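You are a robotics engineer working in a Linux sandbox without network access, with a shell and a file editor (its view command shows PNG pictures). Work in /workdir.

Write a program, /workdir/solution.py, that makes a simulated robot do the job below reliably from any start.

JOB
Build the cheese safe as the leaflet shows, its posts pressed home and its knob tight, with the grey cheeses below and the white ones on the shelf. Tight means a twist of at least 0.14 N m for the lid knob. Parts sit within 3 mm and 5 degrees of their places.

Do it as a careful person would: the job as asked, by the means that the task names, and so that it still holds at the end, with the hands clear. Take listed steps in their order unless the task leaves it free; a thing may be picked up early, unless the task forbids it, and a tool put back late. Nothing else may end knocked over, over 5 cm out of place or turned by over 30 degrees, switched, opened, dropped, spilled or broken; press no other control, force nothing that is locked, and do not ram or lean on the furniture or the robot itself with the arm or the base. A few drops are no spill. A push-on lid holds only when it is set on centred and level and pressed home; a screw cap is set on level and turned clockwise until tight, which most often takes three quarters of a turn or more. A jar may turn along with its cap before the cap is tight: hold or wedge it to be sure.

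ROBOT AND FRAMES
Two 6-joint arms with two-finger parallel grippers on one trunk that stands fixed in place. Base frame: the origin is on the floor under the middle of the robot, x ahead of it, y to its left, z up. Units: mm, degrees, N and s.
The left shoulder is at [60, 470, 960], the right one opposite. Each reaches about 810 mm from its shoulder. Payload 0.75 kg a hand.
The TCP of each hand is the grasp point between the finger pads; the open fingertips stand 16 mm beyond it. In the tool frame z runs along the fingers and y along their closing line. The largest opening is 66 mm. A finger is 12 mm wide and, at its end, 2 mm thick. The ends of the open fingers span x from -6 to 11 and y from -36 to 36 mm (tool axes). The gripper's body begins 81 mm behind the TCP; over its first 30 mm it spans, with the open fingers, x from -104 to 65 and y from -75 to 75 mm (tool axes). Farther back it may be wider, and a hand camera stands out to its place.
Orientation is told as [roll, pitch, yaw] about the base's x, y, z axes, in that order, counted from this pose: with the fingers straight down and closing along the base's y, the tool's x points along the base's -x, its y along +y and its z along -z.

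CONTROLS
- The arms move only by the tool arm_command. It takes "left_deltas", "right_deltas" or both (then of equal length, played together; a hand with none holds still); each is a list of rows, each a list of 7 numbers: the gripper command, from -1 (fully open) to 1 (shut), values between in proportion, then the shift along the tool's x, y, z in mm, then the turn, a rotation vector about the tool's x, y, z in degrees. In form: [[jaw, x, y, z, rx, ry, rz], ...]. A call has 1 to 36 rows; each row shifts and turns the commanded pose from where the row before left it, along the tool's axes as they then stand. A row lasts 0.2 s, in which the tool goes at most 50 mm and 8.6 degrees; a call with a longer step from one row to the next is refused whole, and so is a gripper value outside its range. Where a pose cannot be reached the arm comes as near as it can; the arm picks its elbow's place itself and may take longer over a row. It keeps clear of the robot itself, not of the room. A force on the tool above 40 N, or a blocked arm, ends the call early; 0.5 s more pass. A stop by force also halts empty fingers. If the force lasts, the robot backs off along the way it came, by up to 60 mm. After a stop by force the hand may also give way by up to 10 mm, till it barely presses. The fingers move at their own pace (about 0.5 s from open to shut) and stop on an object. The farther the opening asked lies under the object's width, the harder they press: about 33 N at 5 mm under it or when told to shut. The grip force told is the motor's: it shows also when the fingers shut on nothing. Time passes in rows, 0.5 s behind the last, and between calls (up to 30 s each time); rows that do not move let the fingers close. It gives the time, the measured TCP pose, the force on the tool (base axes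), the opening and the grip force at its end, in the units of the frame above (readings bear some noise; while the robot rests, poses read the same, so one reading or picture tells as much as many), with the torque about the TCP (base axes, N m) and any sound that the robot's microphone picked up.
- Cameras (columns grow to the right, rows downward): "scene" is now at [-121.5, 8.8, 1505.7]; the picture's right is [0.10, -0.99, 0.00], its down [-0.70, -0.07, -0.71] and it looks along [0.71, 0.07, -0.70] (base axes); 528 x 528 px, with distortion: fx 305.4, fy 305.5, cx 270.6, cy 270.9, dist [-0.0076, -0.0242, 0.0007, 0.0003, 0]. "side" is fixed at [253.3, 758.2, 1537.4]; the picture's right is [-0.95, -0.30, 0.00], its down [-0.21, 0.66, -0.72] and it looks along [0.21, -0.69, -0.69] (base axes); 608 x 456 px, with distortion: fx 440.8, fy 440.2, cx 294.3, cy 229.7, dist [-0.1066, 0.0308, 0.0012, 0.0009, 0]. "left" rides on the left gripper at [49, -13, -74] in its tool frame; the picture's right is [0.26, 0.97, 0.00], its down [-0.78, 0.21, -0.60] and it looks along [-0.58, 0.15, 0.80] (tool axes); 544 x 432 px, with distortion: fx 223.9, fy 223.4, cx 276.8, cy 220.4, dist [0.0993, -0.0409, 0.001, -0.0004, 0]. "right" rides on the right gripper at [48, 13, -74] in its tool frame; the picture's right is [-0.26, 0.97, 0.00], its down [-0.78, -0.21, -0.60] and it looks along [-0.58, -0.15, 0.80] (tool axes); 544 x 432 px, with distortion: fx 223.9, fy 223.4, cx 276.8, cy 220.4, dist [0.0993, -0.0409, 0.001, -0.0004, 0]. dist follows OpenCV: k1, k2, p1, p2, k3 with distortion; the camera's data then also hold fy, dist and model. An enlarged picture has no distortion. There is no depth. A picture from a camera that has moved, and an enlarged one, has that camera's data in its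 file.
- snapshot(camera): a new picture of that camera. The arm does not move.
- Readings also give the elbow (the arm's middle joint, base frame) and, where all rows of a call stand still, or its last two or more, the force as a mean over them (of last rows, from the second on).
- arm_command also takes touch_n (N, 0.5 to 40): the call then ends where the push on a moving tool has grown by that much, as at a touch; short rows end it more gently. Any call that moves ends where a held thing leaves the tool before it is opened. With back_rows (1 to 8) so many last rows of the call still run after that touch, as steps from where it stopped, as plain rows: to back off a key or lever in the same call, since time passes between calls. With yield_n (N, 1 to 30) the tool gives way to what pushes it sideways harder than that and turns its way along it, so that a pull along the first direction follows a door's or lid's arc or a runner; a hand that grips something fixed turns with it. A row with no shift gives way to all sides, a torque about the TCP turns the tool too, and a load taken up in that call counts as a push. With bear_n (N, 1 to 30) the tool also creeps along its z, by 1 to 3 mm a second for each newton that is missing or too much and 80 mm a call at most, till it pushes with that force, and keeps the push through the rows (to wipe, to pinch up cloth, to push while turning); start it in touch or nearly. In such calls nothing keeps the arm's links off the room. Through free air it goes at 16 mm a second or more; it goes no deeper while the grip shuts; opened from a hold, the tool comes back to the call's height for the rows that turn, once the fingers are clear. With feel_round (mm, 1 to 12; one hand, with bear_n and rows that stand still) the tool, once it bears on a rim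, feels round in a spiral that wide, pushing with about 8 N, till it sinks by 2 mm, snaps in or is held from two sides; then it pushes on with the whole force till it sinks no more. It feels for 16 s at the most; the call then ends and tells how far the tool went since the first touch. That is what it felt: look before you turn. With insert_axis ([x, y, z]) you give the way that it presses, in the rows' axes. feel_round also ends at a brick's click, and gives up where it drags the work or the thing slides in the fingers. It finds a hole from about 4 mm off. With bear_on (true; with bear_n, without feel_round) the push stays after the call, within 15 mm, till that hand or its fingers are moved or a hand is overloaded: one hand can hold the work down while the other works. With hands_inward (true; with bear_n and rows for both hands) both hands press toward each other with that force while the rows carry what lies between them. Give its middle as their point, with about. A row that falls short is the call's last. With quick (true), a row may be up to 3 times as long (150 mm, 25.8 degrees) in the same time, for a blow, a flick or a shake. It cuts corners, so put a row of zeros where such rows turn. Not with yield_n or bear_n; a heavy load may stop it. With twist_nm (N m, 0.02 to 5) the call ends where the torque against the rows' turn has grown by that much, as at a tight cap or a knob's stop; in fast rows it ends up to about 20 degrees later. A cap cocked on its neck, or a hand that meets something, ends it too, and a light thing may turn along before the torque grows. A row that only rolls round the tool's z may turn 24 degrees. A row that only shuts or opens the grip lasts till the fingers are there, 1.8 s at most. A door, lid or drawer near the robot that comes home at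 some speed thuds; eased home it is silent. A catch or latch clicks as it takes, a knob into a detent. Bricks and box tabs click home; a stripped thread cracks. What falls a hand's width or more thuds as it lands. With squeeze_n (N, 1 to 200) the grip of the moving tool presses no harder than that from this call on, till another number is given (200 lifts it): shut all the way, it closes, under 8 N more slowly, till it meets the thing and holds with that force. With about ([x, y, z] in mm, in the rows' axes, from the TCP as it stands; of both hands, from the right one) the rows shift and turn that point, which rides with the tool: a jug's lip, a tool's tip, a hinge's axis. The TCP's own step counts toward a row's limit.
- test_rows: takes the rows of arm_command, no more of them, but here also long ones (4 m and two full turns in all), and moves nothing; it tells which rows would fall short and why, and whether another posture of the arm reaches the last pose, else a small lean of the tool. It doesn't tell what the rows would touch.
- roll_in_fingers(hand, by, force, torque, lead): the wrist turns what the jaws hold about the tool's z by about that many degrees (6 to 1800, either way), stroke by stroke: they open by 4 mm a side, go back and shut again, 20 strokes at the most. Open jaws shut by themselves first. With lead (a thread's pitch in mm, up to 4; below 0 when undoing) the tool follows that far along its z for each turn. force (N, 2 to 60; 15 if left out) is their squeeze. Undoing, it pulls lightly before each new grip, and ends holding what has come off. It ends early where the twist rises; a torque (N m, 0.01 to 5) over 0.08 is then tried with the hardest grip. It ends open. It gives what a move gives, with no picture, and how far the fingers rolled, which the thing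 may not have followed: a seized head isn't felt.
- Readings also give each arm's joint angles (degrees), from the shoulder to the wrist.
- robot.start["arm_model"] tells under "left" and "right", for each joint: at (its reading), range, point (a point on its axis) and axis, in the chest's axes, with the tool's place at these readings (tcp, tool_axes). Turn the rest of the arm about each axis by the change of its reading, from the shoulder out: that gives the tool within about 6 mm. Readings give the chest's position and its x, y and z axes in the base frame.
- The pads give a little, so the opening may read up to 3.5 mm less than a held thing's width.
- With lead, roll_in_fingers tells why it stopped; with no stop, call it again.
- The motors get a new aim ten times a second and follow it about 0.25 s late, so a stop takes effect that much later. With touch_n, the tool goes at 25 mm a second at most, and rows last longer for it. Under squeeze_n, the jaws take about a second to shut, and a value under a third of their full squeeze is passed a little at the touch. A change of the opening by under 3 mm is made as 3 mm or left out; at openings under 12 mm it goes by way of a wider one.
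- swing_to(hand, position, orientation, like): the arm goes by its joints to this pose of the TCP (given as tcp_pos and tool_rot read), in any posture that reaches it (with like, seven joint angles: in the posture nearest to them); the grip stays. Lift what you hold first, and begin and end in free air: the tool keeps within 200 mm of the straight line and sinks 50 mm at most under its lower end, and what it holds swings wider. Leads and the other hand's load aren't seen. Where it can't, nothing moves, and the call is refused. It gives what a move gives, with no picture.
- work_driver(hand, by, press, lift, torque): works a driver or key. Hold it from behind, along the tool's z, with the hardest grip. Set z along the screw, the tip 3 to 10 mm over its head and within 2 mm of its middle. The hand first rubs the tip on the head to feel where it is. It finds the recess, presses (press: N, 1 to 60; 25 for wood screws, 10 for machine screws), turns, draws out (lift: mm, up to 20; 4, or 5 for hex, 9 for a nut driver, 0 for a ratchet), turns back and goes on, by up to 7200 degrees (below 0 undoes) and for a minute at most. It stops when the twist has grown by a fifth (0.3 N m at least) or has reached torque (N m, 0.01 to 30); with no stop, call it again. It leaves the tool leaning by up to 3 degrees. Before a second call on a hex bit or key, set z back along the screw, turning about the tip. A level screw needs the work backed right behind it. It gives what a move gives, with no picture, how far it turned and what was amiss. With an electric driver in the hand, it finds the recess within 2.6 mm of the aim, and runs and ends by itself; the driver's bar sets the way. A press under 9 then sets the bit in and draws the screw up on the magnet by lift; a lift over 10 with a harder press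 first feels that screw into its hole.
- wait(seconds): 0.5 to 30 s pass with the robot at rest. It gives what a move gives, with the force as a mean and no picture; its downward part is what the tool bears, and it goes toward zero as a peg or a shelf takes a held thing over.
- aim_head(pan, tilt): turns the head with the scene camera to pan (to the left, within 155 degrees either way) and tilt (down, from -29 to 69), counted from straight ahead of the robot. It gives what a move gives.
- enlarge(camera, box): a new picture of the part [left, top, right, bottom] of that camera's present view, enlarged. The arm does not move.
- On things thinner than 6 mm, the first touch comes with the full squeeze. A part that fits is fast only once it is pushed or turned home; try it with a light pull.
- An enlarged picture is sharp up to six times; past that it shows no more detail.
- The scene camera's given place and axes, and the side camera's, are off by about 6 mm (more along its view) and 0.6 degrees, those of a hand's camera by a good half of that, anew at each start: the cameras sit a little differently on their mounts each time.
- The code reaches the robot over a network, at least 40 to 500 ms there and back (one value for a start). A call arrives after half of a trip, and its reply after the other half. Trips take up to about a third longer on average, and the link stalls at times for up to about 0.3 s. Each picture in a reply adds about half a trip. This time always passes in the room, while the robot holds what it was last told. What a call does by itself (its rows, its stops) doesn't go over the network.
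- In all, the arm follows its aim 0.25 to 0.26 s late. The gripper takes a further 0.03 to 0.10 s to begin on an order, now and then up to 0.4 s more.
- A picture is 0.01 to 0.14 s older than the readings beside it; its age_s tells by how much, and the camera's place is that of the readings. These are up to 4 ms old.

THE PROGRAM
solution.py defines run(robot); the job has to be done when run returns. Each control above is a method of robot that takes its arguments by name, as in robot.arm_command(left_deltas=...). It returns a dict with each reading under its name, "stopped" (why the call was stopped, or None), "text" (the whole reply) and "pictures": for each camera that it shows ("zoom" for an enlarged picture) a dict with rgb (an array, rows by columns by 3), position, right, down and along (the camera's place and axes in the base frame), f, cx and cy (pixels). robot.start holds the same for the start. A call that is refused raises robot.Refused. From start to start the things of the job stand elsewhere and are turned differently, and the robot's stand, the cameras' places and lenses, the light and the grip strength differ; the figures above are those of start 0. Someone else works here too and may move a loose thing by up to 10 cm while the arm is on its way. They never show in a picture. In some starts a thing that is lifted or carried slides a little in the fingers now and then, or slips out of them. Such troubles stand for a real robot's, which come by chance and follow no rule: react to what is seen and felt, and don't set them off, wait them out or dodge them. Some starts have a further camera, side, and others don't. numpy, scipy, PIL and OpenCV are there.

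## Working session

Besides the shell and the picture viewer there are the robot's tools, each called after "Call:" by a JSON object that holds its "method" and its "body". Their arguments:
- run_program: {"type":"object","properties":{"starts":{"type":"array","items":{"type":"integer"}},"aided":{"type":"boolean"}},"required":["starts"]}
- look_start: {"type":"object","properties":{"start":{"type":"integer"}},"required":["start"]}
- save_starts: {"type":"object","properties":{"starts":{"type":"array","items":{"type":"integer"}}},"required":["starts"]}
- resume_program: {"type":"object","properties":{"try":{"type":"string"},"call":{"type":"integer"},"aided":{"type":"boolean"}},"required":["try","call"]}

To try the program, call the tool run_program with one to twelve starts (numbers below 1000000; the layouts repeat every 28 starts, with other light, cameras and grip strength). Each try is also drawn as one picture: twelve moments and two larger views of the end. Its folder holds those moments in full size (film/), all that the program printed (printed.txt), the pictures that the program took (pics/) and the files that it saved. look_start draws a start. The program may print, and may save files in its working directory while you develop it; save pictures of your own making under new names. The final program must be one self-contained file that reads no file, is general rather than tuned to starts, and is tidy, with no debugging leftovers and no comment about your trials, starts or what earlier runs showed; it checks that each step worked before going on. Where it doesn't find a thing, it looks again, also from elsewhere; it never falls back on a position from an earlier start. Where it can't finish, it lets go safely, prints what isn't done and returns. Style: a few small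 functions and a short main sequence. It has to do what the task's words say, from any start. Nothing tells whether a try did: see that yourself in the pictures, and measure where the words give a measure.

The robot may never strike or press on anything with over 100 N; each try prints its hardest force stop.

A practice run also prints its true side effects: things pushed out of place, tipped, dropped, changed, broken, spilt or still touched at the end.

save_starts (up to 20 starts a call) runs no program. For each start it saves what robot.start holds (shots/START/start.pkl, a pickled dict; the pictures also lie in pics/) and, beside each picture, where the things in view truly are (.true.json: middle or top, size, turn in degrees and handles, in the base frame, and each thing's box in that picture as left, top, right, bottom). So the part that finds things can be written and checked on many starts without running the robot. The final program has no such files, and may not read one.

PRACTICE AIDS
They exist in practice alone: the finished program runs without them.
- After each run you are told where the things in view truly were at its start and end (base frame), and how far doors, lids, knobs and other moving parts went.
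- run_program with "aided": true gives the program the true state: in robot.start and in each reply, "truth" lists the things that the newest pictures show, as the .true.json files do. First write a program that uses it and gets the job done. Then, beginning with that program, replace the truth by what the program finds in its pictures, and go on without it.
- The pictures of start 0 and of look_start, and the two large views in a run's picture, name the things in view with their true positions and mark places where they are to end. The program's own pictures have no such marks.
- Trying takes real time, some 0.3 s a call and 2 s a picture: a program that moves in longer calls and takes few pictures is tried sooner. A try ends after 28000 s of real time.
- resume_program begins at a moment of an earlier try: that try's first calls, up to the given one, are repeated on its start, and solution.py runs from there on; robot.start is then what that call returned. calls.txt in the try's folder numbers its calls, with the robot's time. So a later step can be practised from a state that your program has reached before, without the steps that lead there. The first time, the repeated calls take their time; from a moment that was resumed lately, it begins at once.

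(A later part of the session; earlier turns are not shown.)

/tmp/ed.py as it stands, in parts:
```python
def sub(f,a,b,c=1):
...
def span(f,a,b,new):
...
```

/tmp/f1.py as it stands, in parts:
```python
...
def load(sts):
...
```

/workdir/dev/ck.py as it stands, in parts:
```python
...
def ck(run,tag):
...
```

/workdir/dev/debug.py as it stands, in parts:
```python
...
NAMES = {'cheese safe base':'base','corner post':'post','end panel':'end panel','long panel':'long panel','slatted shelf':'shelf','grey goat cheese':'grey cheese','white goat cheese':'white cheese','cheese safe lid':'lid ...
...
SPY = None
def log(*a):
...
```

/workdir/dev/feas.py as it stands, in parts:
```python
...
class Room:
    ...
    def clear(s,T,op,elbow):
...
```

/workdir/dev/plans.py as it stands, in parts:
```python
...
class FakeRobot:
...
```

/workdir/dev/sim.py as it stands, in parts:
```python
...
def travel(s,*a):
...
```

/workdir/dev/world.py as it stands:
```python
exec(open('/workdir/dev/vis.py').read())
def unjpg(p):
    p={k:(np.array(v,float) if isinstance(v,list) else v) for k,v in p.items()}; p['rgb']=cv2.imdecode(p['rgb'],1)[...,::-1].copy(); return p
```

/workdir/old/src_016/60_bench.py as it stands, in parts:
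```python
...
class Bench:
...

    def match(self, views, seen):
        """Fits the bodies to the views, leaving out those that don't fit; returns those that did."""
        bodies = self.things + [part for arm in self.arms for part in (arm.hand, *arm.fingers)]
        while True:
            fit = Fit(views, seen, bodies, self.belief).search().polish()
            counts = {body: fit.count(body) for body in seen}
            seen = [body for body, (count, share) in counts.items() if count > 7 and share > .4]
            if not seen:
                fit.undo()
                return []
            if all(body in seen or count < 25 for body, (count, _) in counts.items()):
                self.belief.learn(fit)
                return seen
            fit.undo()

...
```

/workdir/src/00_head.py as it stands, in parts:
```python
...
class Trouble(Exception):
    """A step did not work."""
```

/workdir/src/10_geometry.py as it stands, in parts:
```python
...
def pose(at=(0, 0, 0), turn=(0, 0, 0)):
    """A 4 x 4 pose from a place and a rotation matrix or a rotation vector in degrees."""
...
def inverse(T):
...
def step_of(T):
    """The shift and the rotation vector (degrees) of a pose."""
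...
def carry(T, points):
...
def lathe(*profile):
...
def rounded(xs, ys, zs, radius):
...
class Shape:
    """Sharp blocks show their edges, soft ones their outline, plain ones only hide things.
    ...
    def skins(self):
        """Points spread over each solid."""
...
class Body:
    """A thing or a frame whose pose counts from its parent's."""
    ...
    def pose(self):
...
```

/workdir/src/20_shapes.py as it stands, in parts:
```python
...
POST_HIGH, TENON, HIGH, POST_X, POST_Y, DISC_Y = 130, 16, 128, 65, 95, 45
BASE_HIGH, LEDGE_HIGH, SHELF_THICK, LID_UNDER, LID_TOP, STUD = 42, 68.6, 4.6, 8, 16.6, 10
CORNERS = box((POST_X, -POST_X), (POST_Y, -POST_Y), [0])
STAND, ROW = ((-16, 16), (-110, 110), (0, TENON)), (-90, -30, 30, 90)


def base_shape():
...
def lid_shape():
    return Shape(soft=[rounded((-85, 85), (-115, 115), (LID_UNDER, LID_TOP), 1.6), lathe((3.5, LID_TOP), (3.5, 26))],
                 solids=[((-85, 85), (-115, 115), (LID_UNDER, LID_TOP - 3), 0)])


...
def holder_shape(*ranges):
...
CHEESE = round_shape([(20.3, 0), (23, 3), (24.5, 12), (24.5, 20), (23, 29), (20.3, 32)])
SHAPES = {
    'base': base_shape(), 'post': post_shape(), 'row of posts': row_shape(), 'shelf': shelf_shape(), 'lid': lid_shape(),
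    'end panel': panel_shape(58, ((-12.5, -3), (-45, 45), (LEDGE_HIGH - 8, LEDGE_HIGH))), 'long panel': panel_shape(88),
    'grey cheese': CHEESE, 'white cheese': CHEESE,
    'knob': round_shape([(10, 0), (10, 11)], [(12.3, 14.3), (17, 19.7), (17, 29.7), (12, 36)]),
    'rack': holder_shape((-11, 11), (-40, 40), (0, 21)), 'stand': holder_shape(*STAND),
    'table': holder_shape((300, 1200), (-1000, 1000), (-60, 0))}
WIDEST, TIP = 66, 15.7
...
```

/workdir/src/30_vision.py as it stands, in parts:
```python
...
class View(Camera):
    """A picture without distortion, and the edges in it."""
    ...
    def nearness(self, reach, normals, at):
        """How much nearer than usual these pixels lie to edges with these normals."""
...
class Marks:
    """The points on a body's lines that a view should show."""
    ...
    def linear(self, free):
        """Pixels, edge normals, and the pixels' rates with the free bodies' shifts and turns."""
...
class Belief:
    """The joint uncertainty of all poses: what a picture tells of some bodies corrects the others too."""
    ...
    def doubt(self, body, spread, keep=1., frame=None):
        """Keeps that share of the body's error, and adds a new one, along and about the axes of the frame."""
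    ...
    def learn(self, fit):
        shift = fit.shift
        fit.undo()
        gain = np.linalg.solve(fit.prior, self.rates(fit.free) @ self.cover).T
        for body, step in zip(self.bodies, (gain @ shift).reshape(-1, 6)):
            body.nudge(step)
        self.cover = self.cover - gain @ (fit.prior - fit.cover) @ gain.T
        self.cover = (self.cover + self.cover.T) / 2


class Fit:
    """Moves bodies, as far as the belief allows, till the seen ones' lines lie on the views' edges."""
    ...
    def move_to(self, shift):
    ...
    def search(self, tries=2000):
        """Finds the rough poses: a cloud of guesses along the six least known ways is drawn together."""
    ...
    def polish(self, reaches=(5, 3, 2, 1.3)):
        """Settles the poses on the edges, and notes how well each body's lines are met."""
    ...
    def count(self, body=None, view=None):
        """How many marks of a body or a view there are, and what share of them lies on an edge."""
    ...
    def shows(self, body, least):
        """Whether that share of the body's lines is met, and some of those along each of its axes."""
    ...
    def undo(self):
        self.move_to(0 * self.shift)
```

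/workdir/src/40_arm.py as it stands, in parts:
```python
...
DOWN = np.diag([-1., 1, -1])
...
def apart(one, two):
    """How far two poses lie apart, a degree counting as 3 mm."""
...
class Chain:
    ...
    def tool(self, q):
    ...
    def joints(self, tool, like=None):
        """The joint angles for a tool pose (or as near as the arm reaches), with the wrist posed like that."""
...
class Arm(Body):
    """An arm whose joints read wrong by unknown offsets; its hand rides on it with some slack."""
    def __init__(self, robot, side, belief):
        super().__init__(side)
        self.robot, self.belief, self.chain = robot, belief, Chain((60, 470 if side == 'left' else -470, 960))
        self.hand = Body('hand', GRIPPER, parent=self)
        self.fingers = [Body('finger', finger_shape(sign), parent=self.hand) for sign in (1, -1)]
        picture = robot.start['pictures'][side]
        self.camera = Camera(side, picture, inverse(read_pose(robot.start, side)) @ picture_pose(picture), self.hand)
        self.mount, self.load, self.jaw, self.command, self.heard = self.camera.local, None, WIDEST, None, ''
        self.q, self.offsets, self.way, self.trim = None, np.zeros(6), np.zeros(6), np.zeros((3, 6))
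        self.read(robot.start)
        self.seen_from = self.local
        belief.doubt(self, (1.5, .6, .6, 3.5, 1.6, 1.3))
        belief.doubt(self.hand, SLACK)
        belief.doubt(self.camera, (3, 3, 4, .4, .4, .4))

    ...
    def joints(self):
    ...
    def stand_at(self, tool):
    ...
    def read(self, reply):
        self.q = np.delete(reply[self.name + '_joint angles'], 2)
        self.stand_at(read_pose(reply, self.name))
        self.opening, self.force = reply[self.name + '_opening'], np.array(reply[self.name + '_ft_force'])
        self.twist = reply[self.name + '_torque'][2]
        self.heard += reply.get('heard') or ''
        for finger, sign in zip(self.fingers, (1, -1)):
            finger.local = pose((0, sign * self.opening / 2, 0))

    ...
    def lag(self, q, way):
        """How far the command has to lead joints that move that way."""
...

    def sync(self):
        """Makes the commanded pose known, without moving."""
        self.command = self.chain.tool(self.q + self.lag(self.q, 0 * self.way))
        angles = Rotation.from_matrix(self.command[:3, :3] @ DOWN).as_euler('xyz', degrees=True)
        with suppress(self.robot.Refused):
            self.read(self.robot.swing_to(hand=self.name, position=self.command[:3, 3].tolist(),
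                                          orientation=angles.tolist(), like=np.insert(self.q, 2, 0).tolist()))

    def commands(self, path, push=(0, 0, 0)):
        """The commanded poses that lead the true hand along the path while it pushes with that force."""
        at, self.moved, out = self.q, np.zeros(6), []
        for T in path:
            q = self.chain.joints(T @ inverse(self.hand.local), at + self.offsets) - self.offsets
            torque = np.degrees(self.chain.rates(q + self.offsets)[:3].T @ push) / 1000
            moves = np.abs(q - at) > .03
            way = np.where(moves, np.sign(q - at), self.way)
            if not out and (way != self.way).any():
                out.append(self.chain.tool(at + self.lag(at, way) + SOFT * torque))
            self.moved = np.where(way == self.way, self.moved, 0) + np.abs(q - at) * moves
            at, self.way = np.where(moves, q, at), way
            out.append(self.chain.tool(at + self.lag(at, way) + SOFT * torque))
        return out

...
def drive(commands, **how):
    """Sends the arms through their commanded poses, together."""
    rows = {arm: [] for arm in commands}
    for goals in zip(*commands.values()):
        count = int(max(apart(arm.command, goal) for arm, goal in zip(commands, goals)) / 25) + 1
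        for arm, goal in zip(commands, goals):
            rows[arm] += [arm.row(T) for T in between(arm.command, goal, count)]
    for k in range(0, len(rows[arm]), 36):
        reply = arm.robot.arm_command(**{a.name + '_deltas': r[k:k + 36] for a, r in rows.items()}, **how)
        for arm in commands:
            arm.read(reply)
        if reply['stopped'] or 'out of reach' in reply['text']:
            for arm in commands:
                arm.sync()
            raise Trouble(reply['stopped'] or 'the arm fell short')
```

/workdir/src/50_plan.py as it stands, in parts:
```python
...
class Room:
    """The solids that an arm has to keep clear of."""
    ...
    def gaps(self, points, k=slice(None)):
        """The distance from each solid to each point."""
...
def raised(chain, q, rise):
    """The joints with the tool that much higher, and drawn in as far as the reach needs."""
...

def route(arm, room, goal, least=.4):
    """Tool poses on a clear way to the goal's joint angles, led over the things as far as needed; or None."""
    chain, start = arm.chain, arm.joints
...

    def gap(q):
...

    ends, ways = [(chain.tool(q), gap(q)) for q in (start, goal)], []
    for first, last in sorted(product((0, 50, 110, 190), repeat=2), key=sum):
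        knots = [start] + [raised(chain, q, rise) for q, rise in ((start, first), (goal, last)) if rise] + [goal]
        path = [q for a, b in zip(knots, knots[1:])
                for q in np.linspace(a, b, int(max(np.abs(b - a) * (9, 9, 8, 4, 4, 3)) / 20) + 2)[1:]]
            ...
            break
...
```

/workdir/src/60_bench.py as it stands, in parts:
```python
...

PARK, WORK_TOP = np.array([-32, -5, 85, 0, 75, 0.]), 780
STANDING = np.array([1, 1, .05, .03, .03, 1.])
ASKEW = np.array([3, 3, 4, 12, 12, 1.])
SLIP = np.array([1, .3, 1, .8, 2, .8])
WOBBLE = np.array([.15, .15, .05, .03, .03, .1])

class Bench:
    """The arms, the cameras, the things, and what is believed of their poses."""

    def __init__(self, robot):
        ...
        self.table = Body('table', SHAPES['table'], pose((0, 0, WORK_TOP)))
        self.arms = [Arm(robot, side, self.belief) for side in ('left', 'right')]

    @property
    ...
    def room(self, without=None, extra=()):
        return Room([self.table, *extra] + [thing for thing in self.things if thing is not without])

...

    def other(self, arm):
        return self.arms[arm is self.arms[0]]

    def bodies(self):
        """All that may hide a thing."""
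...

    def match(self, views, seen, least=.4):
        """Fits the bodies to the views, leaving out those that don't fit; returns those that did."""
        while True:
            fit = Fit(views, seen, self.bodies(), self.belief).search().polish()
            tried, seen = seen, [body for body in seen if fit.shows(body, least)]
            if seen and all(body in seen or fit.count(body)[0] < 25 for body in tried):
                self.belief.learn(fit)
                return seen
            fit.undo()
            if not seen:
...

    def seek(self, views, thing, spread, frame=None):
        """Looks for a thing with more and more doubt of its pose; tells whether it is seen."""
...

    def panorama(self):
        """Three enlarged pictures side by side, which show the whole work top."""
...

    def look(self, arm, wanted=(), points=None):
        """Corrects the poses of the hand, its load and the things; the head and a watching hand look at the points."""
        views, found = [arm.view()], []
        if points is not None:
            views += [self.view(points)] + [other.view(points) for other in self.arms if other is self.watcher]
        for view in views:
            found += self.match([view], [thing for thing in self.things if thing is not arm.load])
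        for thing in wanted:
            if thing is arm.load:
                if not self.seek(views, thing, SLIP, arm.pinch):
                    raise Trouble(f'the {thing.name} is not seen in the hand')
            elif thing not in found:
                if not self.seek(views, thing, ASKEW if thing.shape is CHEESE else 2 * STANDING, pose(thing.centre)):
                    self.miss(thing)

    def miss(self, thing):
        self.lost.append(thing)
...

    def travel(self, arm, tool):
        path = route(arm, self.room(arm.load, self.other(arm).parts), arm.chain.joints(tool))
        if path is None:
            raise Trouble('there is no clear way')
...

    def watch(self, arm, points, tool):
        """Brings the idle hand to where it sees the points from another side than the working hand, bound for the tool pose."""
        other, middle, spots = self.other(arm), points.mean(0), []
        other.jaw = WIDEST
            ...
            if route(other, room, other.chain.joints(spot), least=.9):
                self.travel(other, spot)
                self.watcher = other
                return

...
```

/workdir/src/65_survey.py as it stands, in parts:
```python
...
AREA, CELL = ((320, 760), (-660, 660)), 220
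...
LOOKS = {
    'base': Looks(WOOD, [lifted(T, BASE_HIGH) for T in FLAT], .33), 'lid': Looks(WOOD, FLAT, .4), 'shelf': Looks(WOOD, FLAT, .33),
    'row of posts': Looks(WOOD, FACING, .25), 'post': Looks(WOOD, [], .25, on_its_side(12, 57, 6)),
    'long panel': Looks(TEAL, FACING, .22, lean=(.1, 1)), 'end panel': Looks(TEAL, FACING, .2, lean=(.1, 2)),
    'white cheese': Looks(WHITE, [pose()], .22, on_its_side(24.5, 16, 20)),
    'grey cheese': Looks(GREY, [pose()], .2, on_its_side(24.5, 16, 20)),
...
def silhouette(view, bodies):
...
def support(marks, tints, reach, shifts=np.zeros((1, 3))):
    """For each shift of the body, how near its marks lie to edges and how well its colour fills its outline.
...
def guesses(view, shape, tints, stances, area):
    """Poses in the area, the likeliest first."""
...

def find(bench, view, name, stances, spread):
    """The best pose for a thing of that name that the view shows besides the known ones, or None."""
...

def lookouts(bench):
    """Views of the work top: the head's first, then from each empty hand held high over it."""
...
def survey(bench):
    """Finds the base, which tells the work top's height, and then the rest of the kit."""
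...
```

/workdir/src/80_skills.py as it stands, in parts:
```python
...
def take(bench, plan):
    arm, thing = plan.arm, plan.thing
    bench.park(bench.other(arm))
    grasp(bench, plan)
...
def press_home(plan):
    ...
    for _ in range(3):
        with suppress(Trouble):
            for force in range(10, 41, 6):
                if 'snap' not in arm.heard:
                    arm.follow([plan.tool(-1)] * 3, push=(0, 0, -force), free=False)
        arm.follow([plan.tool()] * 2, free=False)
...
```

```bash
cd /workdir; cat dev/debug.py dev/exp.py dev/ed.py dev/ck.py mk.sh; cat dev/sim.py
```

```text
# ================================================================ dev only
import pickle, time, os, warnings, traceback
warnings.filterwarnings('ignore')
np.set_printoptions(precision=2, suppress=True, linewidth=220)
LOG = []
NAMES = {'cheese safe base':'base','corner post':'post','end panel':'end panel','long panel':'long panel','slatted shelf':'shelf','grey goat cheese':'grey cheese','white goat cheese':'white cheese','cheese safe lid':'lid','lid knob':'knob'}
class Spy:
    Refused = None
    def __init__(s, robot):
        s.r, s.start, s.n, s.truth, s.last, s.Refused, s.pics = robot, robot.start, 0, robot.start.get('truth'), robot.start, robot.Refused, 0
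    def __getattr__(s, k):
        if k.startswith('__') or k == 'r': raise AttributeError(k)
        def call(**a):
            s.n += 1
            r = getattr(s.r, k)(**a)
            if r.get('truth'): s.truth = r['truth']
            if 'clock' in r: s.last = r
            if k == 'enlarge': s.pics += 1
            extra = [l for l in r['text'].split('\n') if k != 'enlarge' and not l.startswith(('clock', 'left_', 'right_', 'chest', 'head pan', 'truth', 'left joints', 'right joints', 'taken'))]
            if extra or r.get('stopped'): log('TEXT', k, r.get('stopped'), [e[:200] for e in extra], repr(r.get('heard')))
            return r
        return call
    def __getstate__(s): return dict(n=s.n, truth=s.truth, last={k: v for k, v in s.last.items() if k != 'pictures'}, pics=s.pics)
SPY = None
def log(*a):
    with open('log.txt', 'a') as f: print('%4d %6.1f' % (SPY.n, SPY.last['clock']) if SPY else '', *a, file=f)
def overlay(fit, view):
    s = 2
    im = cv2.resize(view.rgb[..., ::-1].copy(), None, fx=s, fy=s, interpolation=cv2.INTER_CUBIC) if getattr(view, 'im', None) is None else view.im
    for m, h in fit.met.items():
        if m.view is view:
            for p, ok in zip(view.project(carry(m.body.pose, m.own))[0], h):
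                cv2.circle(im, tuple(int(x) for x in np.clip((p + .5) * s - .5, -999, 9999) * 16), 20, (255, 0, 0) if ok else (0, 0, 255), -1, cv2.LINE_AA, 4)
    view.im = im
    os.makedirs('ov', exist_ok=True)
    cv2.imwrite('ov/%04d.jpg' % view.n, im, [1, 80])
_view = View.__init__
def view_init(s, *a): _view(s, *a); s.n = SPY.n if SPY else 0
View.__init__ = view_init
_polish = Fit.polish
def polish(s, *a, **k):
    _polish(s, *a, **k)
    if len(s.free) == 1 and s.free[0].parent is None and s.free[0].shape: return s
    per = ' '.join('%s:%d/%.2f' % (b.name[:5], *s.count(b)) for b in s.seen if s.count(b)[0])
    sh = s.shift.reshape(-1, 6)
    big = ' '.join('%s(%.1f,%.1f)' % (b.name[:5], np.linalg.norm(x[:3]), np.linalg.norm(x[3:])) for b, x in zip(s.free, sh) if np.abs(x * (1, 1, 1, 2, 2, 2)).max() > .5)
    log('  fit', [v.name[0] + '%d' % v.f for v in s.views], per, '|', big, '| chi %.0f' % (s.shift @ np.linalg.solve(s.prior, s.shift) if len(sh) else 0))
    for v in s.views: overlay(s, v)
    return s
Fit.polish = polish
_follow = Arm.follow
MOVES = []
def follow(s, path, *a, **k):
    q0, c0, t0, tr = s.q.copy(), s.chain.joints(s.command, s.q), SPY.last['clock'], s.trim.copy()
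    _follow(s, path, *a, **k)
    MOVES.append(dict(n=SPY.n, side=s.name, q0=q0, c0=c0, q1=s.q.copy(), c1=s.chain.joints(s.command, s.q), way=s.way, moved=s.moved, trim=tr, k=k, a=a, len=len(path), F=s.force, dt=SPY.last['clock'] - t0,
        want=s.chain.joints(path[-1] @ inverse(s.hand.local), s.q) - s.offsets, load=s.load and s.load.name))
    h = s.hand.pose
    log('  move', s.name[0], len(path), 'at', h[:3, 3].round(1), 'err', h[:3, 3] - path[-1][:3, 3], step_of(h @ inverse(path[-1]))[3:], 'F', s.force, 'op', s.opening, a or '', k or '')
Arm.follow = follow
def true_pose(t):
    c, n = t['centre'], NAMES.get(t['name']); z0, z1 = t['foot_top_z']
    return n, {'base': spin(t['yaw'] + 90, (*c[:2], z1)), 'post': spin(t['yaw'], (*c[:2], z1 - 130)), 'end panel': pose((c[0] + 6.7, c[1], z0), (0, -1.9, 0)), 'long panel': spin(t['yaw'] + 90, (*c[:2], z0)),
            'shelf': spin(t['yaw'], (*c[:2], z0)), 'lid': spin(t['yaw'] + 90, (*c[:2], z0))}.get(n, spin(0, (*c[:2], z0)))
def report(bench, tag=''):
    log('STATE', tag, 'offs', *[a.offsets for a in bench.arms], 'cam', *[step_of(inverse(a.mount) @ a.camera.local) for a in bench.arms], 'eye', step_of(bench.eye.local), 'table', bench.table.at[2].round(1))
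def register():
    import sys, types
    m = sys.modules['sol'] = types.ModuleType('sol')
    for k, v in list(globals().items()):
        if isinstance(v, type) and v.__module__ in (__name__, 'sol', 'builtins') and k[0].isupper(): v.__module__ = 'sol'; setattr(m, k, v)
def save(bench, tag):
    os.makedirs('ck', exist_ok=True); pickle.dump(bench, open('ck/%s.pkl' % tag, 'wb')); log('CHECKPOINT', tag, 'call', SPY.n)
def begin(robot, ck=None):
    global SPY
    SPY = Spy(robot); register()
    if ck is None: return Bench(SPY)
    bench = pickle.load(open(ck, 'rb'))
    SPY.n = bench.robot.__dict__['n']; bench.robot = SPY
    for a in bench.arms: a.robot = SPY
    for a in bench.arms: a.read(robot.start if 'left_joint angles' in robot.start else SPY.wait(seconds=.5))
    for t in bench.things: t.shape = SHAPES[t.name]
    return bench
_match = Bench.match
def match(s, views, seen, *a):
    out = _match(s, views, seen, *a)
    os.makedirs('views', exist_ok=True)
    for v in views:
        bodies = s.things + [p for a in s.arms for p in (a.hand, *a.fingers)]
        pickle.dump(dict(name=v.name, rgb=cv2.imencode('.jpg', v.rgb[..., ::-1], [1, 97])[1], f=v.f, cx=v.axis[0], cy=v.axis[1], T=v.pose, bodies=[(b.name, b.pose, b.parent.name) for b in bodies], truth=SPY.truth), open('views/%04d.pkl' % v.n, 'wb'))
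    return out
Bench.match = match
def truth(*names): log('TRUTH', [(NAMES[t['name']], *t['centre'], t['tilt'], t['yaw']) for t in SPY.truth or [] if NAMES.get(t['name']) in names])
def finish():
    pickle.dump(MOVES, open('moves.pkl', 'wb'))
def traced(name, after=None):
    fn = globals()[name]
    def wrapper(*a, **k):
        log('>', name); t = time.time()
        out = fn(*a, **k)
        if after: after(out, *a)
        return out
    globals()[name] = wrapper
def rel(plan): return step_of(inverse(plan.place.pose) @ plan.thing.pose)
def told(p, *a):
    T, U = p.thing.pose @ p.pick, p.place.pose @ p.grip
    log('PLAN', p.thing.name, p.arm.name, 'final' if p.final else 'RELAY', 'cost %.1f' % p.cost, 'grip', p.grip[:3, 3], 'tilt %.0f' % (180 - lean_of(T)), 'roll', 180 * int(T[2, 0] > 0), 'head', *['%.0f' % np.degrees(np.arctan2(X[1, 2], X[0, 2])) for X in (T, U)], 'spare', *['%.0f' % p.arm.chain.spare(X) for X in (T, U)], 'slide %.0f' % p.slide)
traced('choose', told)
for _n in ('line_up', 'sink'): traced(_n, lambda out, *a: (log('REL', out, a[2:], rel(a[1])), near_truth(a[1])))
def near_truth(plan):
    c = carry(plan.thing.pose, plan.thing.shape.bounds.mean(0)); ts = [t for t in SPY.truth or [] if NAMES.get(t['name']) == plan.thing.name]; tb = [t for t in SPY.truth or [] if NAMES.get(t['name']) == 'base']
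    if ts and tb:
        t = min(ts, key=lambda t: np.linalg.norm(t['centre'] - c)); B = plan.place.line()[-2].pose
        log('   TRUE in base', carry(inverse(true_pose(tb[0])[1]), t['centre']).round(1), 'tilt', t['tilt'], 'yaw', wrap(t['yaw'] - tb[0]['yaw'], 90), '| believed', carry(inverse(B), c).round(1), '| base', tb[0]['centre'], tb[0]['yaw'], B[:3, 3].round(1))
traced('leave', lambda out, bench, plan: (log('LEFT', plan.thing.name, rel(plan), 'sits', sits(plan.thing, plan.place)), near_truth(plan)))
for _n in ('grasp', 'press_home', 'put_in', 'withdraw', 'put_back'): traced(_n)
traced('find', lambda T, bench, view, name, *a: log('FOUND', name, None if T is None else (T[:3, 3].round(), round(yaw_of(T)), round(lean_of(T))), [t['centre'] for t in SPY.truth or [] if NAMES.get(t['name']) == name]))
_panorama = Bench.panorama
def panorama(bench):
    v = _panorama(bench); os.makedirs('pano', exist_ok=True)
    if SPY.truth: SPY.snapshot(camera='scene')
    pickle.dump(dict(name='scene', rgb=cv2.imencode('.png', v.rgb[..., ::-1])[1], f=v.f, cx=v.axis[0], cy=v.axis[1], T=v.pose, truth=SPY.truth, bodies=[(b.name, b.pose, b.parent.name) for b in bench.things]), open('pano/%04d.pkl' % v.n, 'wb'))
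    return v
Bench.panorama = panorama
def trouble_init(s, *a):
    Exception.__init__(s, *a); log('TROUBLE', *a, '@', '<'.join(f.name for f in traceback.extract_stack()[-2:-9:-1] if f.name not in ('wrapper', 'follow', 'run', 'persist', '<module>'))); TROUBLES.append(1)
TROUBLES = []
Trouble.__init__ = trouble_init
_tight = is_tight
def is_tight(twists):
    if len(twists) != is_tight.n: is_tight.n = len(twists); log('TWIST', twists[-1])
    return _tight(twists)
is_tight.n = 0
RESUME, STOP = None, 99
def run(robot):
    bench = begin(robot, RESUME and '/workdir/runs/%s/ck/%s.pkl' % RESUME)
    try:
        for k, (what, step, *details) in enumerate(steps(bench)):
            if RESUME and k <= RESUME[1]: continue
            log('STEP', k, what)
            try:
                persist(bench, step, *details)
            except Trouble as trouble:
                print(f'Not done: {what} ({trouble})'[:90]); log('GAVE UP', what)
                break
            report(bench); save(bench, k)
            if k == STOP: break
        clear_hands(bench); bench.panorama(); truth(*NAMES.values()); log('END', len(TROUBLES), 'troubles')
    except Exception as e:
        log('CRASH', traceback.format_exc()); print(repr(e)[:80])
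def sub(f,a,b,c=1):
    f='/workdir/'+f; s=open(f).read(); assert a in s,(f,a); open(f,'w').write(s.replace(a,b) if c==0 else s.replace(a,b,c))
def span(f,a,b,new):
    f='/workdir/'+f; s=open(f).read(); i=s.index(a); j=s.index(b,i+1) if b else len(s); open(f,'w').write(s[:i]+new+s[j:])
# loads a checkpoint offline: b = ck('017_start6','grey0')
exec(open('/workdir/dev/plans.py').read().split("if __name__")[0])
import types
class Spy:
    pass
def log(*a): pass
def ck(run,tag):
    m=sys.modules['sol']=types.ModuleType('sol')
    for k,v in list(globals().items()):
        if isinstance(v,type): setattr(m,k,v)
    return pickle.load(open(f'/workdir/runs/{run}/ck/{tag}.pkl','rb'))
def loadview(run,n):
    d=pickle.load(open(f'/workdir/runs/{run}/views/{n:04d}.pkl','rb'))
    d['rgb']=cv2.imdecode(d['rgb'],1)[...,::-1].copy()
    v=View(d,Camera(d['name'],d,d['T'],None)); sh={**SHAPES,'hand':GRIPPER}
    return v,[Body(nm,sh[nm],T) for nm,T,p in d['bodies'] if nm in sh],[p for nm,T,p in d['bodies'] if nm in sh]
#!/bin/bash
# mk.sh [appendix files]: builds solution.py
cd /workdir; cat src/*.py "$@" > solution.py; python3 -c "exec(open('solution.py').read())"
# kinematic dry run of the whole job: python3 dev/sim.py layouts...
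exec(open('/workdir/dev/ck.py').read())
import traceback
STAT={}
def note(k,v): STAT[k]=min(STAT.get(k,1e9),v)
def drive(commands,**how):
    for arm,goals in commands.items():
        room=B.room(arm.load,B.other(arm).parts)
        for T in goals:
            note('spare',arm.chain.spare(T)); arm.stand_at(T); arm.command=T
            note('lim',min((arm.q-LIMITS[:,0]).min(),(LIMITS[:,1]-arm.q).min()))
            if TRAVEL[0]:
                note('hand',room.clearance(arm.chain,arm.q,max(arm.jaw,arm.opening)))
                if arm.load: note('load',min(room.gap(carry(arm.load.pose,p)) for p in arm.load.shape.skins()))
        arm.heard+='snap'
        if arm.jaw>0: arm.opening=arm.jaw
        elif not arm.load: arm.opening=WIDTH[0]
        arm.twist=.3 if STAT.get('n',0)>30 else 0; STAT['n']=STAT.get('n',0)+1
TRAVEL=[0];WIDTH=[0]
Arm.lag=lambda s,q,w:0*q
Arm.sync=lambda s,*a,**k:None
Bench.look=lambda *a,**k:None
Bench.match=lambda s,v,seen,*a,**k:seen
Bench.view=lambda *a,**k:None
_t=Bench.travel
def travel(s,*a):
    TRAVEL[0]=1
    try: _t(s,*a)
    finally: TRAVEL[0]=0
Bench.travel=travel
_g=grasp
def grasp(b,p):
    WIDTH[0]=p.kind.width-1; OUT.append('%s%s%s/%.0f'%(p.arm.name[0],'' if p.final else '>',('g%.0f'%p.grip[1,3] if 'panel' in p.thing.name else ''),p.cost)); PL.append(p); _g(b,p)
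def trouble_init(s,*a):
    Exception.__init__(s,*a); OUT.append('!'+a[0][-14:]+'@'+'<'.join(f.name for f in traceback.extract_stack()[-3:-6:-1]))
Trouble.__init__=trouble_init
_w=Bench.watch
def watch(s,arm,*a):
    _w(s,arm,*a)
    if s.watcher is None: OUT.append('nowatch')
Bench.watch=watch
def dry(st,first=1,last=99,jig=0):
    global B,OUT,PL
    B=fake(st); OUT=[];PL=[]; t=time.time(); r=np.random.default_rng(st)
    off=pose(r.normal(size=3)*jig*(1,1,.5))
    B.table.local=off@B.table.local
    for a in B.arms: a.command=a.hand.pose; a.twist=0
    for k,(what,step,*d) in enumerate(steps(B)):
        if k==0 or k>last: continue
        if k<first:
            if step is mount:
                th=[x for x in B.named(d[0].name) if x not in B.mounted][0]; th.local,th.parent=d[0].local,d[0].parent; B.mounted.append(th)
            else: B.base.put(pose(d[0]-B.base.at)@B.base.pose,B.table)
            continue
        STAT.clear(); OUT.append('| %d'%k)
        try: persist(B,step,*d,tries=3)
        except Trouble: OUT.append('GAVEUP'); break
        OUT+=['%s=%.0f'%(n,STAT[n]) for n,lim in (('spare',10),('lim',4),('hand',5),('load',5)) if STAT.get(n,99)<lim]
    print(st,'y0',round(B.base.at[1]),' '.join(OUT),'%.0fs'%(time.time()-t),flush=True)
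if __name__=='__main__':
    first,last,jig=map(int,sys.argv[1].split(','))
    for st in sys.argv[2:]: dry(int(st),first,last,jig)
```

```bash
cd /workdir; cat /tmp/l.py; echo ------; cat /tmp/t.py; echo -----; cat dev/plans.py; ls pano runs/023_start*/pano | head -80; cp /tmp/l.py /tmp/t.py dev/
```

```text
exec(open('/workdir/dev/ck.py').read())
def loadpano(f,cam=None):
    d=pickle.load(open(f,'rb')); d['rgb']=cv2.imdecode(d['rgb'],1)[...,::-1].copy()
    return d
for f in sys.argv[1:]:
    d=loadpano(f); b=Bench(FakeRobot(0)); b.head.local=d['T']
    for a in b.arms: a.stand_at(a.chain.tool(PARK))
    v=View(d,b.eye); t=time.time()
    T=find(b,v,'base',[lifted(T,WORK_TOP) for T in LOOKS['base'].standing],(12,12,12,0,0,4)); b.table.local=pose((0,0,T[2,3]-BASE_HIGH)); unpack(b,'base',T)
    tr=[x['centre'] for x in d['truth'] if NAMES.get(x['name'])=='lid'][0]
    rec=[]; _s=support
    def support(marks,like,reach,*a):
        o=_s(marks,like,reach,*a)
        if not a:
            px,nr,_=marks.linear([]); e=marks.view.nearness(2,nr,px[:,:,None])[:,0]
            own=marks.own; side=np.where(np.abs(own[:,:2]).max(1)<10,4,np.where(np.abs(marks.ways[:,0])>.7,own[:,1]>0,2+(own[:,0]>0)))
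            rec.append((round(float(o[0]),2),int(np.linalg.norm((marks.body.at-tr)[:2])),[round(float(e[side==k].mean()),2) for k in range(5) if (side==k).any()]))
        return o
    find(b,v,'lid',[b.table.pose@T for T in LOOKS['lid'].standing],LOOKS['lid'].spread); support=_s
    rec.sort(reverse=True)
    print(f[-19:-8],'true',[r for r in rec if r[1]<20][:1],'false',[r for r in rec if r[1]>=20][:2],'%.0fs'%(time.time()-t))
import resource; print(resource.getrusage(0).ru_maxrss/1000,'MB')
------
exec(open('/workdir/dev/ck.py').read())
def loadpano(f,cam=None):
    d=pickle.load(open(f,'rb')); d['rgb']=cv2.imdecode(d['rgb'],1)[...,::-1].copy()
    return d
_support=support
for f in sys.argv[1:]:
    d=loadpano(f); b=Bench(FakeRobot(0)); b.head.local=d['T']
    for a in b.arms: a.stand_at(a.chain.tool(PARK))
    v=View(d,b.eye); lookouts=lambda bench: iter([v]); t=time.time()
    try: survey(b)
    except Trouble as e: print(e)
    out=[]
    for th in b.things:
        tr=[x for x in d['truth'] if NAMES.get(x['name'])==th.name]
        if tr:
            e=min((th.centre-x['centre'] for x in tr),key=np.linalg.norm)
            if th.name=='base': e0=e.copy(); e0[2]-=8.5
            out.append('%s %s %.0f'%(th.name[:2],','.join('%.0f'%x for x in e-e0),lean_of(th.pose)))
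    print(f[-18:-10],e0.round(),'%.0fs'%(time.time()-t),' | '.join(out))
import resource; print(resource.getrusage(0).ru_maxrss/1000,'MB')
-----
exec(open('/workdir/dev/world.py').read())
exec(open('/workdir/dev/debug.py').read().split('class Spy')[0])
_d=open('/workdir/dev/debug.py').read(); exec(_d[_d.index('def true_pose'):_d.index('def report')])
def truths(st):
    th=[]
    for cam in ('scene','side','left','right'):
        try:
            for t in json.load(open(f'/workdir/shots/{st}/pics/000_{cam}.true.json'))['things']:
                if all(t['centre']!=u['centre'] for u in th): th.append(t)
        except FileNotFoundError: pass
    return th
class FakeRobot:
    def __init__(s,st): s.start=pickle.load(open(f'/workdir/shots/{st}/start.pkl','rb'))
def fake(st):
    bench=Bench(FakeRobot(st)); bench.table.local=pose((0,0,784))
    for t in truths(st):
        n,T=true_pose(t)
        if n:
            if 'cheese' in n: T[2,3]=784
            b=bench.add(n,pose((0,0,-784))@T,bench.table)
            if 'panel' in n: bench.add('rack',spin(0,(*b.at[:2],0)),bench.table)
    bench.add('stand',spin(0,(*np.mean([p.at[:2] for p in bench.named('post')],0),0)),bench.table)
    for a in bench.arms: a.stand_at(a.chain.tool(PARK))
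    return bench
def tell(p,t):
    if not hasattr(p,'arm'): return print('  ',p.thing.name,'NONE','%.1fs'%t)
    T,U=p.thing.pose@p.pick,lifted(p.place.pose@p.grip,p.slide)
    print('  ',p.thing.name,p.arm.name[0],'cost %.1f'%p.cost,'grip',p.grip[:3,3].round(),'tilt %.0f'%(180-lean_of(T)),'roll',180*int(T[2,0]>0),'head',*['%.0f'%np.degrees(np.arctan2(X[1,2],X[0,2])) for X in (T,U)],'spare',*['%.0f'%p.arm.chain.spare(X) for X in (T,U,lifted(U,p.kind.rim+HOVER-p.slide))],'slide %.0f'%p.slide,'%.1fs'%t)
def study(st,posts=False,way=42):
    b=fake(st); base=b.base; print('start',st,'y0',base.at[1],len(b.things))
    def do(name,local,parent):
        t=time.time(); T=[x for x in b.named(name) if x.parent is b.table]; P=Body(name,SHAPES[name],local,parent); p=choose(b,T,P); tell(p,time.time()-t)
        if not p.final: p.thing.local,p.thing.parent=p.place.local,p.place.parent; p=choose(b,[p.thing],P); print("      then",end=""); tell(p,0)
        p.thing.local,p.thing.parent=local,parent; return p.thing
    for c,p in zip(CORNERS,b.named('post')):
        if posts: do('post',pose(c),base)
        else: p.local,p.parent=pose(c),base
    base.local=pose((-way,0,0))@base.local
    for y in (-45,45): do('grey cheese',pose((0,y,0)),base)
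    for s in (1,-1): do('end panel',spin(90*s,(0,95*s,0)),base)
    shelf=do('shelf',spin(90,(0,0,LEDGE_HIGH)),base)
    for y in (-45,45): do('white cheese',pose((y,0,SHELF_THICK)),shelf)
    for x in (65,-65): do('long panel',pose((x,0,0)),base)
    lid=do('lid',pose((0,0,POST_HIGH-LID_UNDER)),base)
    do('knob',pose((0,0,LID_TOP)),lid)
if __name__=='__main__':
    for st in sys.argv[1:]: study(int(st))
pano:
016_start0_moved207.pkl
016_start0_start.pkl
016_start1_start.pkl
016_start22_start.pkl
016_start2_moved184.pkl
016_start2_start.pkl
016_start3_start.pkl
016_start4_start.pkl
016_start6_start.pkl
016_start7_start.pkl

runs/023_start28/pano:
0009.pkl
1349.pkl

runs/023_start29/pano:
0008.pkl
0610.pkl
0632.pkl
0654.pkl
0676.pkl
0685.pkl

runs/023_start33/pano:
0009.pkl
1219.pkl

runs/023_start34/pano:
0009.pkl
1187.pkl
1201.pkl
1218.pkl
1235.pkl
1251.pkl
1267.pkl
1281.pkl

runs/023_start37/pano:
0009.pkl

runs/023_start38/pano:
0009.pkl
0573.pkl
0577.pkl

runs/023_start40/pano:
0009.pkl
1038.pkl

runs/023_start46/pano:
0008.pkl
0297.pkl
1264.pkl

runs/023_start47/pano:
0008.pkl
0731.pkl
1198.pkl

runs/023_start48/pano:
0009.pkl
0647.pkl
0830.pkl
0846.pkl
0861.pkl
0878.pkl
0895.pkl
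0912.pkl
0931.pkl

runs/023_start50/pano:
0009.pkl
0625.pkl

runs/023_start54/pano:
0009.pkl
0460.pkl
```

```bash
cd /workdir; cat > /tmp/e1.py <<'EOF'
exec(open('/workdir/dev/ed.py').read())
# ---- arm
f='src/40_arm.py'
sub(f,"""        self.mount, self.load, self.jaw, self.command, self.heard = self.camera.local, None, WIDEST, None, ''
        self.q, self.offsets, self.way, self.trim = None, np.zeros(6), np.zeros(6), np.zeros((3, 6))
""","""        self.mount, self.jaw, self.heard = self.camera.local, WIDEST, ''
        self.other = self.load = self.command = self.q = None
        self.offsets, self.way, self.moved, self.trim = np.zeros(6), np.zeros(6), np.zeros(6), np.zeros((3, 6))
""")
sub(f,"""        self.opening, self.force = reply[self.name + '_opening'], np.array(reply[self.name + '_ft_force'])
        self.twist = reply[self.name + '_torque'][2]
""","""        self.opening, self.twist = reply[self.name + '_opening'], reply[self.name + '_torque'][2]
""")
span(f,"    def sync(self):","    def commands(",'''    def sync(self, command=None):
        """Tells the commanded pose outright, as rows only change it; by default, the one that leaves the arm at rest."""
        self.command = self.chain.tool(self.q + self.lag(self.q, 0 * self.way)) if command is None else command
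        angles = Rotation.from_matrix(self.command[:3, :3] @ DOWN).as_euler('xyz', degrees=True)
        with suppress(self.robot.Refused):
            self.read(self.robot.swing_to(hand=self.name, position=self.command[:3, 3].tolist(),
                                          orientation=angles.tolist(), like=np.insert(self.q, 2, 0).tolist()))

''')
sub(f,"""        for arm in commands:
            arm.read(reply)
        if reply['stopped'] or 'out of reach' in reply['text']:
            for arm in commands:
                arm.sync()
""","""        for each in (arm, arm.other):
            each.read(reply)
        if reply['stopped'] or 'out of reach' in reply['text']:
            for each in (arm, arm.other):
                each.sync()
""")
# ---- plan
f='src/50_plan.py'
sub(f,"def route(arm, room, goal, least=.4):","def route(arm, room, goal, least=.2):")
sub(f,"""    for first, last in sorted(product((0, 50, 110, 190), repeat=2), key=sum):
        knots = [start] + [raised(chain, q, rise) for q, rise in ((start, first), (goal, last)) if rise] + [goal]
""","""    up, down = ([q] + [raised(chain, q, rise) for rise in range(28, 200, 28)] for q in (start, goal))
    for first, last in sorted(product((0, 1, 2, 4, 7), repeat=2), key=sum):
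        knots = up[:first + 1] + down[last::-1]
""")
# ---- bench
f='src/60_bench.py'
span(f,"STANDING = np.array","class Bench:",'''STANDING, WOBBLE = np.array([1, 1, .05, .03, .03, 1.]), np.array([.15, .15, .05, .03, .03, .1])
NUDGES, SLIPS = np.outer((2, 8), STANDING), np.outer((1, 4, 10), (1, .3, 1, .8, 2, .8))
ROLLS = (1.2, 1.2, .5, .1, .1, .1), (3, 3, 4, 12, 12, 12), (8, 8, 5, 12, 12, 12)


''')
sub(f,"""        self.arms = [Arm(robot, side, self.belief) for side in ('left', 'right')]
""","""        self.arms = left, right = [Arm(robot, side, self.belief) for side in ('left', 'right')]
        left.other, right.other = right, left
""")
sub(f,"return Room([self.table, *extra] +","return Room([self.table, TRUNK, *extra] +")
sub(f,"""    def other(self, arm):
        return self.arms[arm is self.arms[0]]

""","")
span(f,"    def seek(","    def panorama(",'''    def seek(self, views, thing, arm):
        """Looks for a thing with more and more doubt of its pose, and takes the best fit; tells whether there is one.

        A cheese's outline tells its middle well but hardly its lean, so its turn is left as it was.
        """
        held, cheese, fits = thing is arm.load, thing.shape is CHEESE, []
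        known, turn = self.belief.cover, thing.local[:3, :3]
        for level, spread in enumerate(ROLLS if cheese else SLIPS if held else NUDGES):
            self.belief.cover = known.copy()
            self.belief.doubt(thing, spread, frame=arm.pinch if held and not cheese else pose(thing.centre))
            fit = Fit(views, [thing], self.bodies(), self.belief).search().polish()
            if fit.shows(thing, .45):
                fits.append((fit.count(thing)[1] - .07 * level, level, fit, self.belief.cover))
            fit.undo()
            if fits and fits[-1][0] > .8:
                break
        _, level, fit, self.belief.cover = max(fits, default=(0, 0, None, known))
        if fit:
            self.belief.learn(fit)
        if cheese and level:
            thing.local = pose(carry(thing.local, CHEESE.middle), turn) @ pose(-CHEESE.middle)
            self.belief.doubt(thing, (1.5, 1.5, 1.5, .1, .1, .1), keep=0)
        return fit is not None

''')
span(f,"    def look(","    def miss(",'''    def look(self, arm, wanted=(), points=None):
        """Corrects the poses of the hand, its load and the things; the head and a watching hand look at the points."""
        views, found = [arm.view()], []
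        if points is not None:
            views += [self.view(points)] + [other.view(points) for other in self.arms if other is self.watcher]
        for view in views:
            found += self.match([view], [thing for thing in self.things if thing is not arm.load])
        for thing in wanted:
            if thing not in found and not self.seek(views, thing, arm):
                if thing is arm.load:
                    raise Trouble(f'the {thing.name} is not seen in the hand')
                self.miss(thing)

''')
sub(f,'''        """Fits the bodies to the views, leaving out those that don't fit; returns those that did."""''',
      '''        """Fits the bodies to the views, leaving out those that don't fit; returns those that fit well."""''')
sub(f,"""    def match(self, views, seen, least=.4):""","""    def match(self, views, seen):""")
sub(f,"fit.shows(body, least)]\n            if seen and","fit.shows(body, .4)]\n            if seen and")
sub(f,"""                self.belief.learn(fit)
                return seen
""","""                self.belief.learn(fit)
                return [body for body in seen if fit.shows(body, .7)]
""")
sub(f,"""        path = route(arm, self.room(arm.load, self.other(arm).parts), arm.chain.joints(tool))
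""","""        arm.sync(arm.command)
        path = route(arm, self.room(arm.load, arm.other.parts), arm.chain.joints(tool))
""")
sub(f,"other, middle, spots = self.other(arm), points.mean(0), []","other, middle, spots = arm.other, points.mean(0), []")
sub(f,"""                self.travel(other, spot)
                self.watcher = other
""","""                with suppress(Trouble):
                    self.travel(other, spot)
                    self.watcher = other
""")
sub(f,"PARK, WORK_TOP = np.array([-32, -5, 85, 0, 75, 0.]), 780\n","PARK, WORK_TOP = np.array([-32, -5, 85, 0, 75, 0.]), 780\nTRUNK = Body('trunk', holder_shape((-200, 205), (-500, 500), (0, 835)))\n")
# ---- vision: undo keeps the shift
f='src/30_vision.py'
sub(f,"""        shift = fit.shift
        fit.undo()
        gain""","""        fit.undo()
        gain""")
sub(f,"(gain @ shift).reshape","(gain @ fit.shift).reshape")
sub(f,"""        self.move_to(0 * self.shift)""","""        for body, start in zip(self.free, self.start):
            body.local = start""")
sub('src/80_skills.py',"bench.other(arm)","arm.other",0)
sub('dev/sim.py',"B.other(arm)","arm.other",0)
sub('dev/debug.py',"F=s.force","F=force(s)"); sub('dev/debug.py',"'F', s.force","'F', force(s)")
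sub('dev/debug.py',"_follow = Arm.follow","def force(s): return np.array(SPY.last[s.name + '_ft_force'])\n_follow = Arm.follow")
sub('dev/debug.py',"def true_pose(t):","""_sync = Arm.sync
def sync(s, command=None):
    h = s.hand.pose; _sync(s, command); log('  sync', s.name[0], 'told' if command is not None else 'rest', 'jump', step_of(inverse(h) @ s.hand.pose))
Arm.sync = sync
def true_pose(t):""")
sub('dev/debug.py',"    for t in bench.things: t.shape = SHAPES[t.name]\n","    for t in bench.things: t.shape = SHAPES[t.name]\n    bench.arms[0].other, bench.arms[1].other = bench.arms[::-1]\n")
sub('dev/ck.py',"    return pickle.load(open(f'/workdir/runs/{run}/ck/{tag}.pkl','rb'))","    b=pickle.load(open(f'/workdir/runs/{run}/ck/{tag}.pkl','rb')); b.arms[0].other,b.arms[1].other=b.arms[::-1]\n    return b")
EOF
python3 /tmp/e1.py; grep -n "\.match(" src/*.py
```

```text
src/60_bench.py:105:            found += self.match([view], [thing for thing in self.things if thing is not arm.load])
src/60_bench.py:154:            self.match(views, arm.fingers)
src/60_bench.py:155:            if len(self.match(views, self.things)) < 3:
src/65_survey.py:155:            if bench.match([view], [thing], .7):
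src/80_skills.py:211:        bench.match([bench.view(carry(base.pose, base.shape.bounds * 1.3))], [base] + bench.named('post'))
```

```bash
cd /workdir; cat > /tmp/e2.py <<'EOF'
exec(open('/workdir/dev/ed.py').read())
f='src/20_shapes.py'
sub(f,"""    return Shape(soft=[rounded((-85, 85), (-115, 115), (LID_UNDER, LID_TOP), 1.6), lathe((3.5, LID_TOP), (3.5, 26))],""",
      """    return Shape(soft=[rounded((-85, 85), (-115, 115), (LID_UNDER, LID_TOP), 1.6), STUD_BLOCK],""")
sub(f,"STAND, ROW = ((-16, 16), (-110, 110), (0, TENON)), (-90, -30, 30, 90)\n","STAND, ROW = ((-16, 16), (-110, 110), (0, TENON)), (-90, -30, 30, 90)\nSTUD_BLOCK = lathe((3.5, LID_TOP), (3.5, 26))\n")
sub(f,"    'rack': holder_shape","    'stud': Shape(soft=[STUD_BLOCK]), 'rack': holder_shape")
f='src/65_survey.py'
span(f,"def find(","def lookouts(",'''def merit(view, body, known, tints):
    """How well the view shows the body. A lid looks much like the boards of the work top, but for its stud."""
    score = support(Marks(view, body, known), tints, 2)[0]
    if body.name == 'lid':
        pixels, normals, _ = Marks(view, Body('stud', SHAPES['stud'], body.pose), known, gap=2).linear([])
        score += .4 * (view.nearness(2, normals, pixels[:, :, None]).sum() / (len(pixels) + 1) - .2)
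    return score


def find(bench, view, name, stances, spread, hints=()):
    """The best pose for a thing of that name that the view shows besides the known ones, or None."""
    shape, looks, known = SHAPES[name], LOOKS[name], bench.bodies()
    alike = [body for body in known if body.name in LOOKS and LOOKS[body.name].colour == looks.colour]
    tints = view.tints(looks.colour, silhouette(view, alike))
    room, core, tries = Room(known + [bench.table]), np.vstack(list(shape.skins())), []
    for T in guesses(view, shape, tints, stances, AREA):
        points = carry(T, core)
        foot = points[points[:, 2] < points[:, 2].min() + 3].mean(0, keepdims=True) - (0, 0, 12)
        rests = name == 'base' or room.gaps(foot).min() == 0 and (room.gaps(points + (0, 0, 3)).min(0) == 0).mean() < .05
        if rests and all(apart(T, other) > 14 for other, _ in tries):
            tries.append((T, spread))
        if len(tries) >= 30:
            break
    best = looks.least, None
    for T, spread in tries + list(hints):
        body, belief = Body(name, shape, T), Belief()
        belief.doubt(body, spread, frame=pose(body.centre))
        if Fit([view], [body], known, belief).search(600).polish().shows(body, .5):
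            best = max(best, (merit(view, body, known, tints), body.pose), key=lambda found: found[0])
    return best[1]


''')
EOF
python3 /tmp/e2.py; cat > dev/l.py <<'EOF'
exec(open('/workdir/dev/ck.py').read())
def loadpano(f,cam=None):
    d=pickle.load(open(f,'rb')); d['rgb']=cv2.imdecode(d['rgb'],1)[...,::-1].copy()
    return d
_m=merit; _f=find; REC=[]
def merit(view,body,*a):
    o=_m(view,body,*a); REC.append((o,body.centre)); return o
def find(b,v,name,*a):
    REC.clear(); T=_f(b,v,name,*a)
    tr=[np.array(x['centre']) for x in d['truth'] if NAMES.get(x['name'])==name]
    if name=='row of posts': tr=[np.mean([x['centre'] for x in d['truth'] if NAMES.get(x['name'])=='post'],0)]
    good=[o for o,c in REC if min(np.linalg.norm((c-t)[:2]) for t in tr)<22]; bad=[o for o,c in REC if min(np.linalg.norm((c-t)[:2]) for t in tr)>=22]
    g,x=max(good,default=0),max(bad,default=0)
    OUT.append('%s %02.0f/%02.0f%s'%(name[:2],100*g,100*x,'!!' if g<max(x,LOOKS[name].least) else '')); return T
for f in sys.argv[1:]:
    d=loadpano(f); b=Bench(FakeRobot(0)); b.head.local=d['T']; OUT=[]
    for a in b.arms: a.stand_at(a.chain.tool(PARK))
    v=View(d,b.eye); lookouts=lambda bench: iter([v]); t=time.time()
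    try: survey(b)
    except Trouble as e: OUT.append(str(e))
    print(f[-17:-9],' '.join(OUT),'%.0fs'%(time.time()-t),flush=True)
EOF
(python3 dev/l.py runs/023_start*/pano/000[89].pkl > /tmp/o1 2>&1 &  python3 dev/l.py pano/*_start.pkl > /tmp/o2 2>&1; wait); cat /tmp/o1 /tmp/o2
```

```text
Still running in the background as job /tmp/bash_jobs.1000/31351ba59351 (pid 8951).
```

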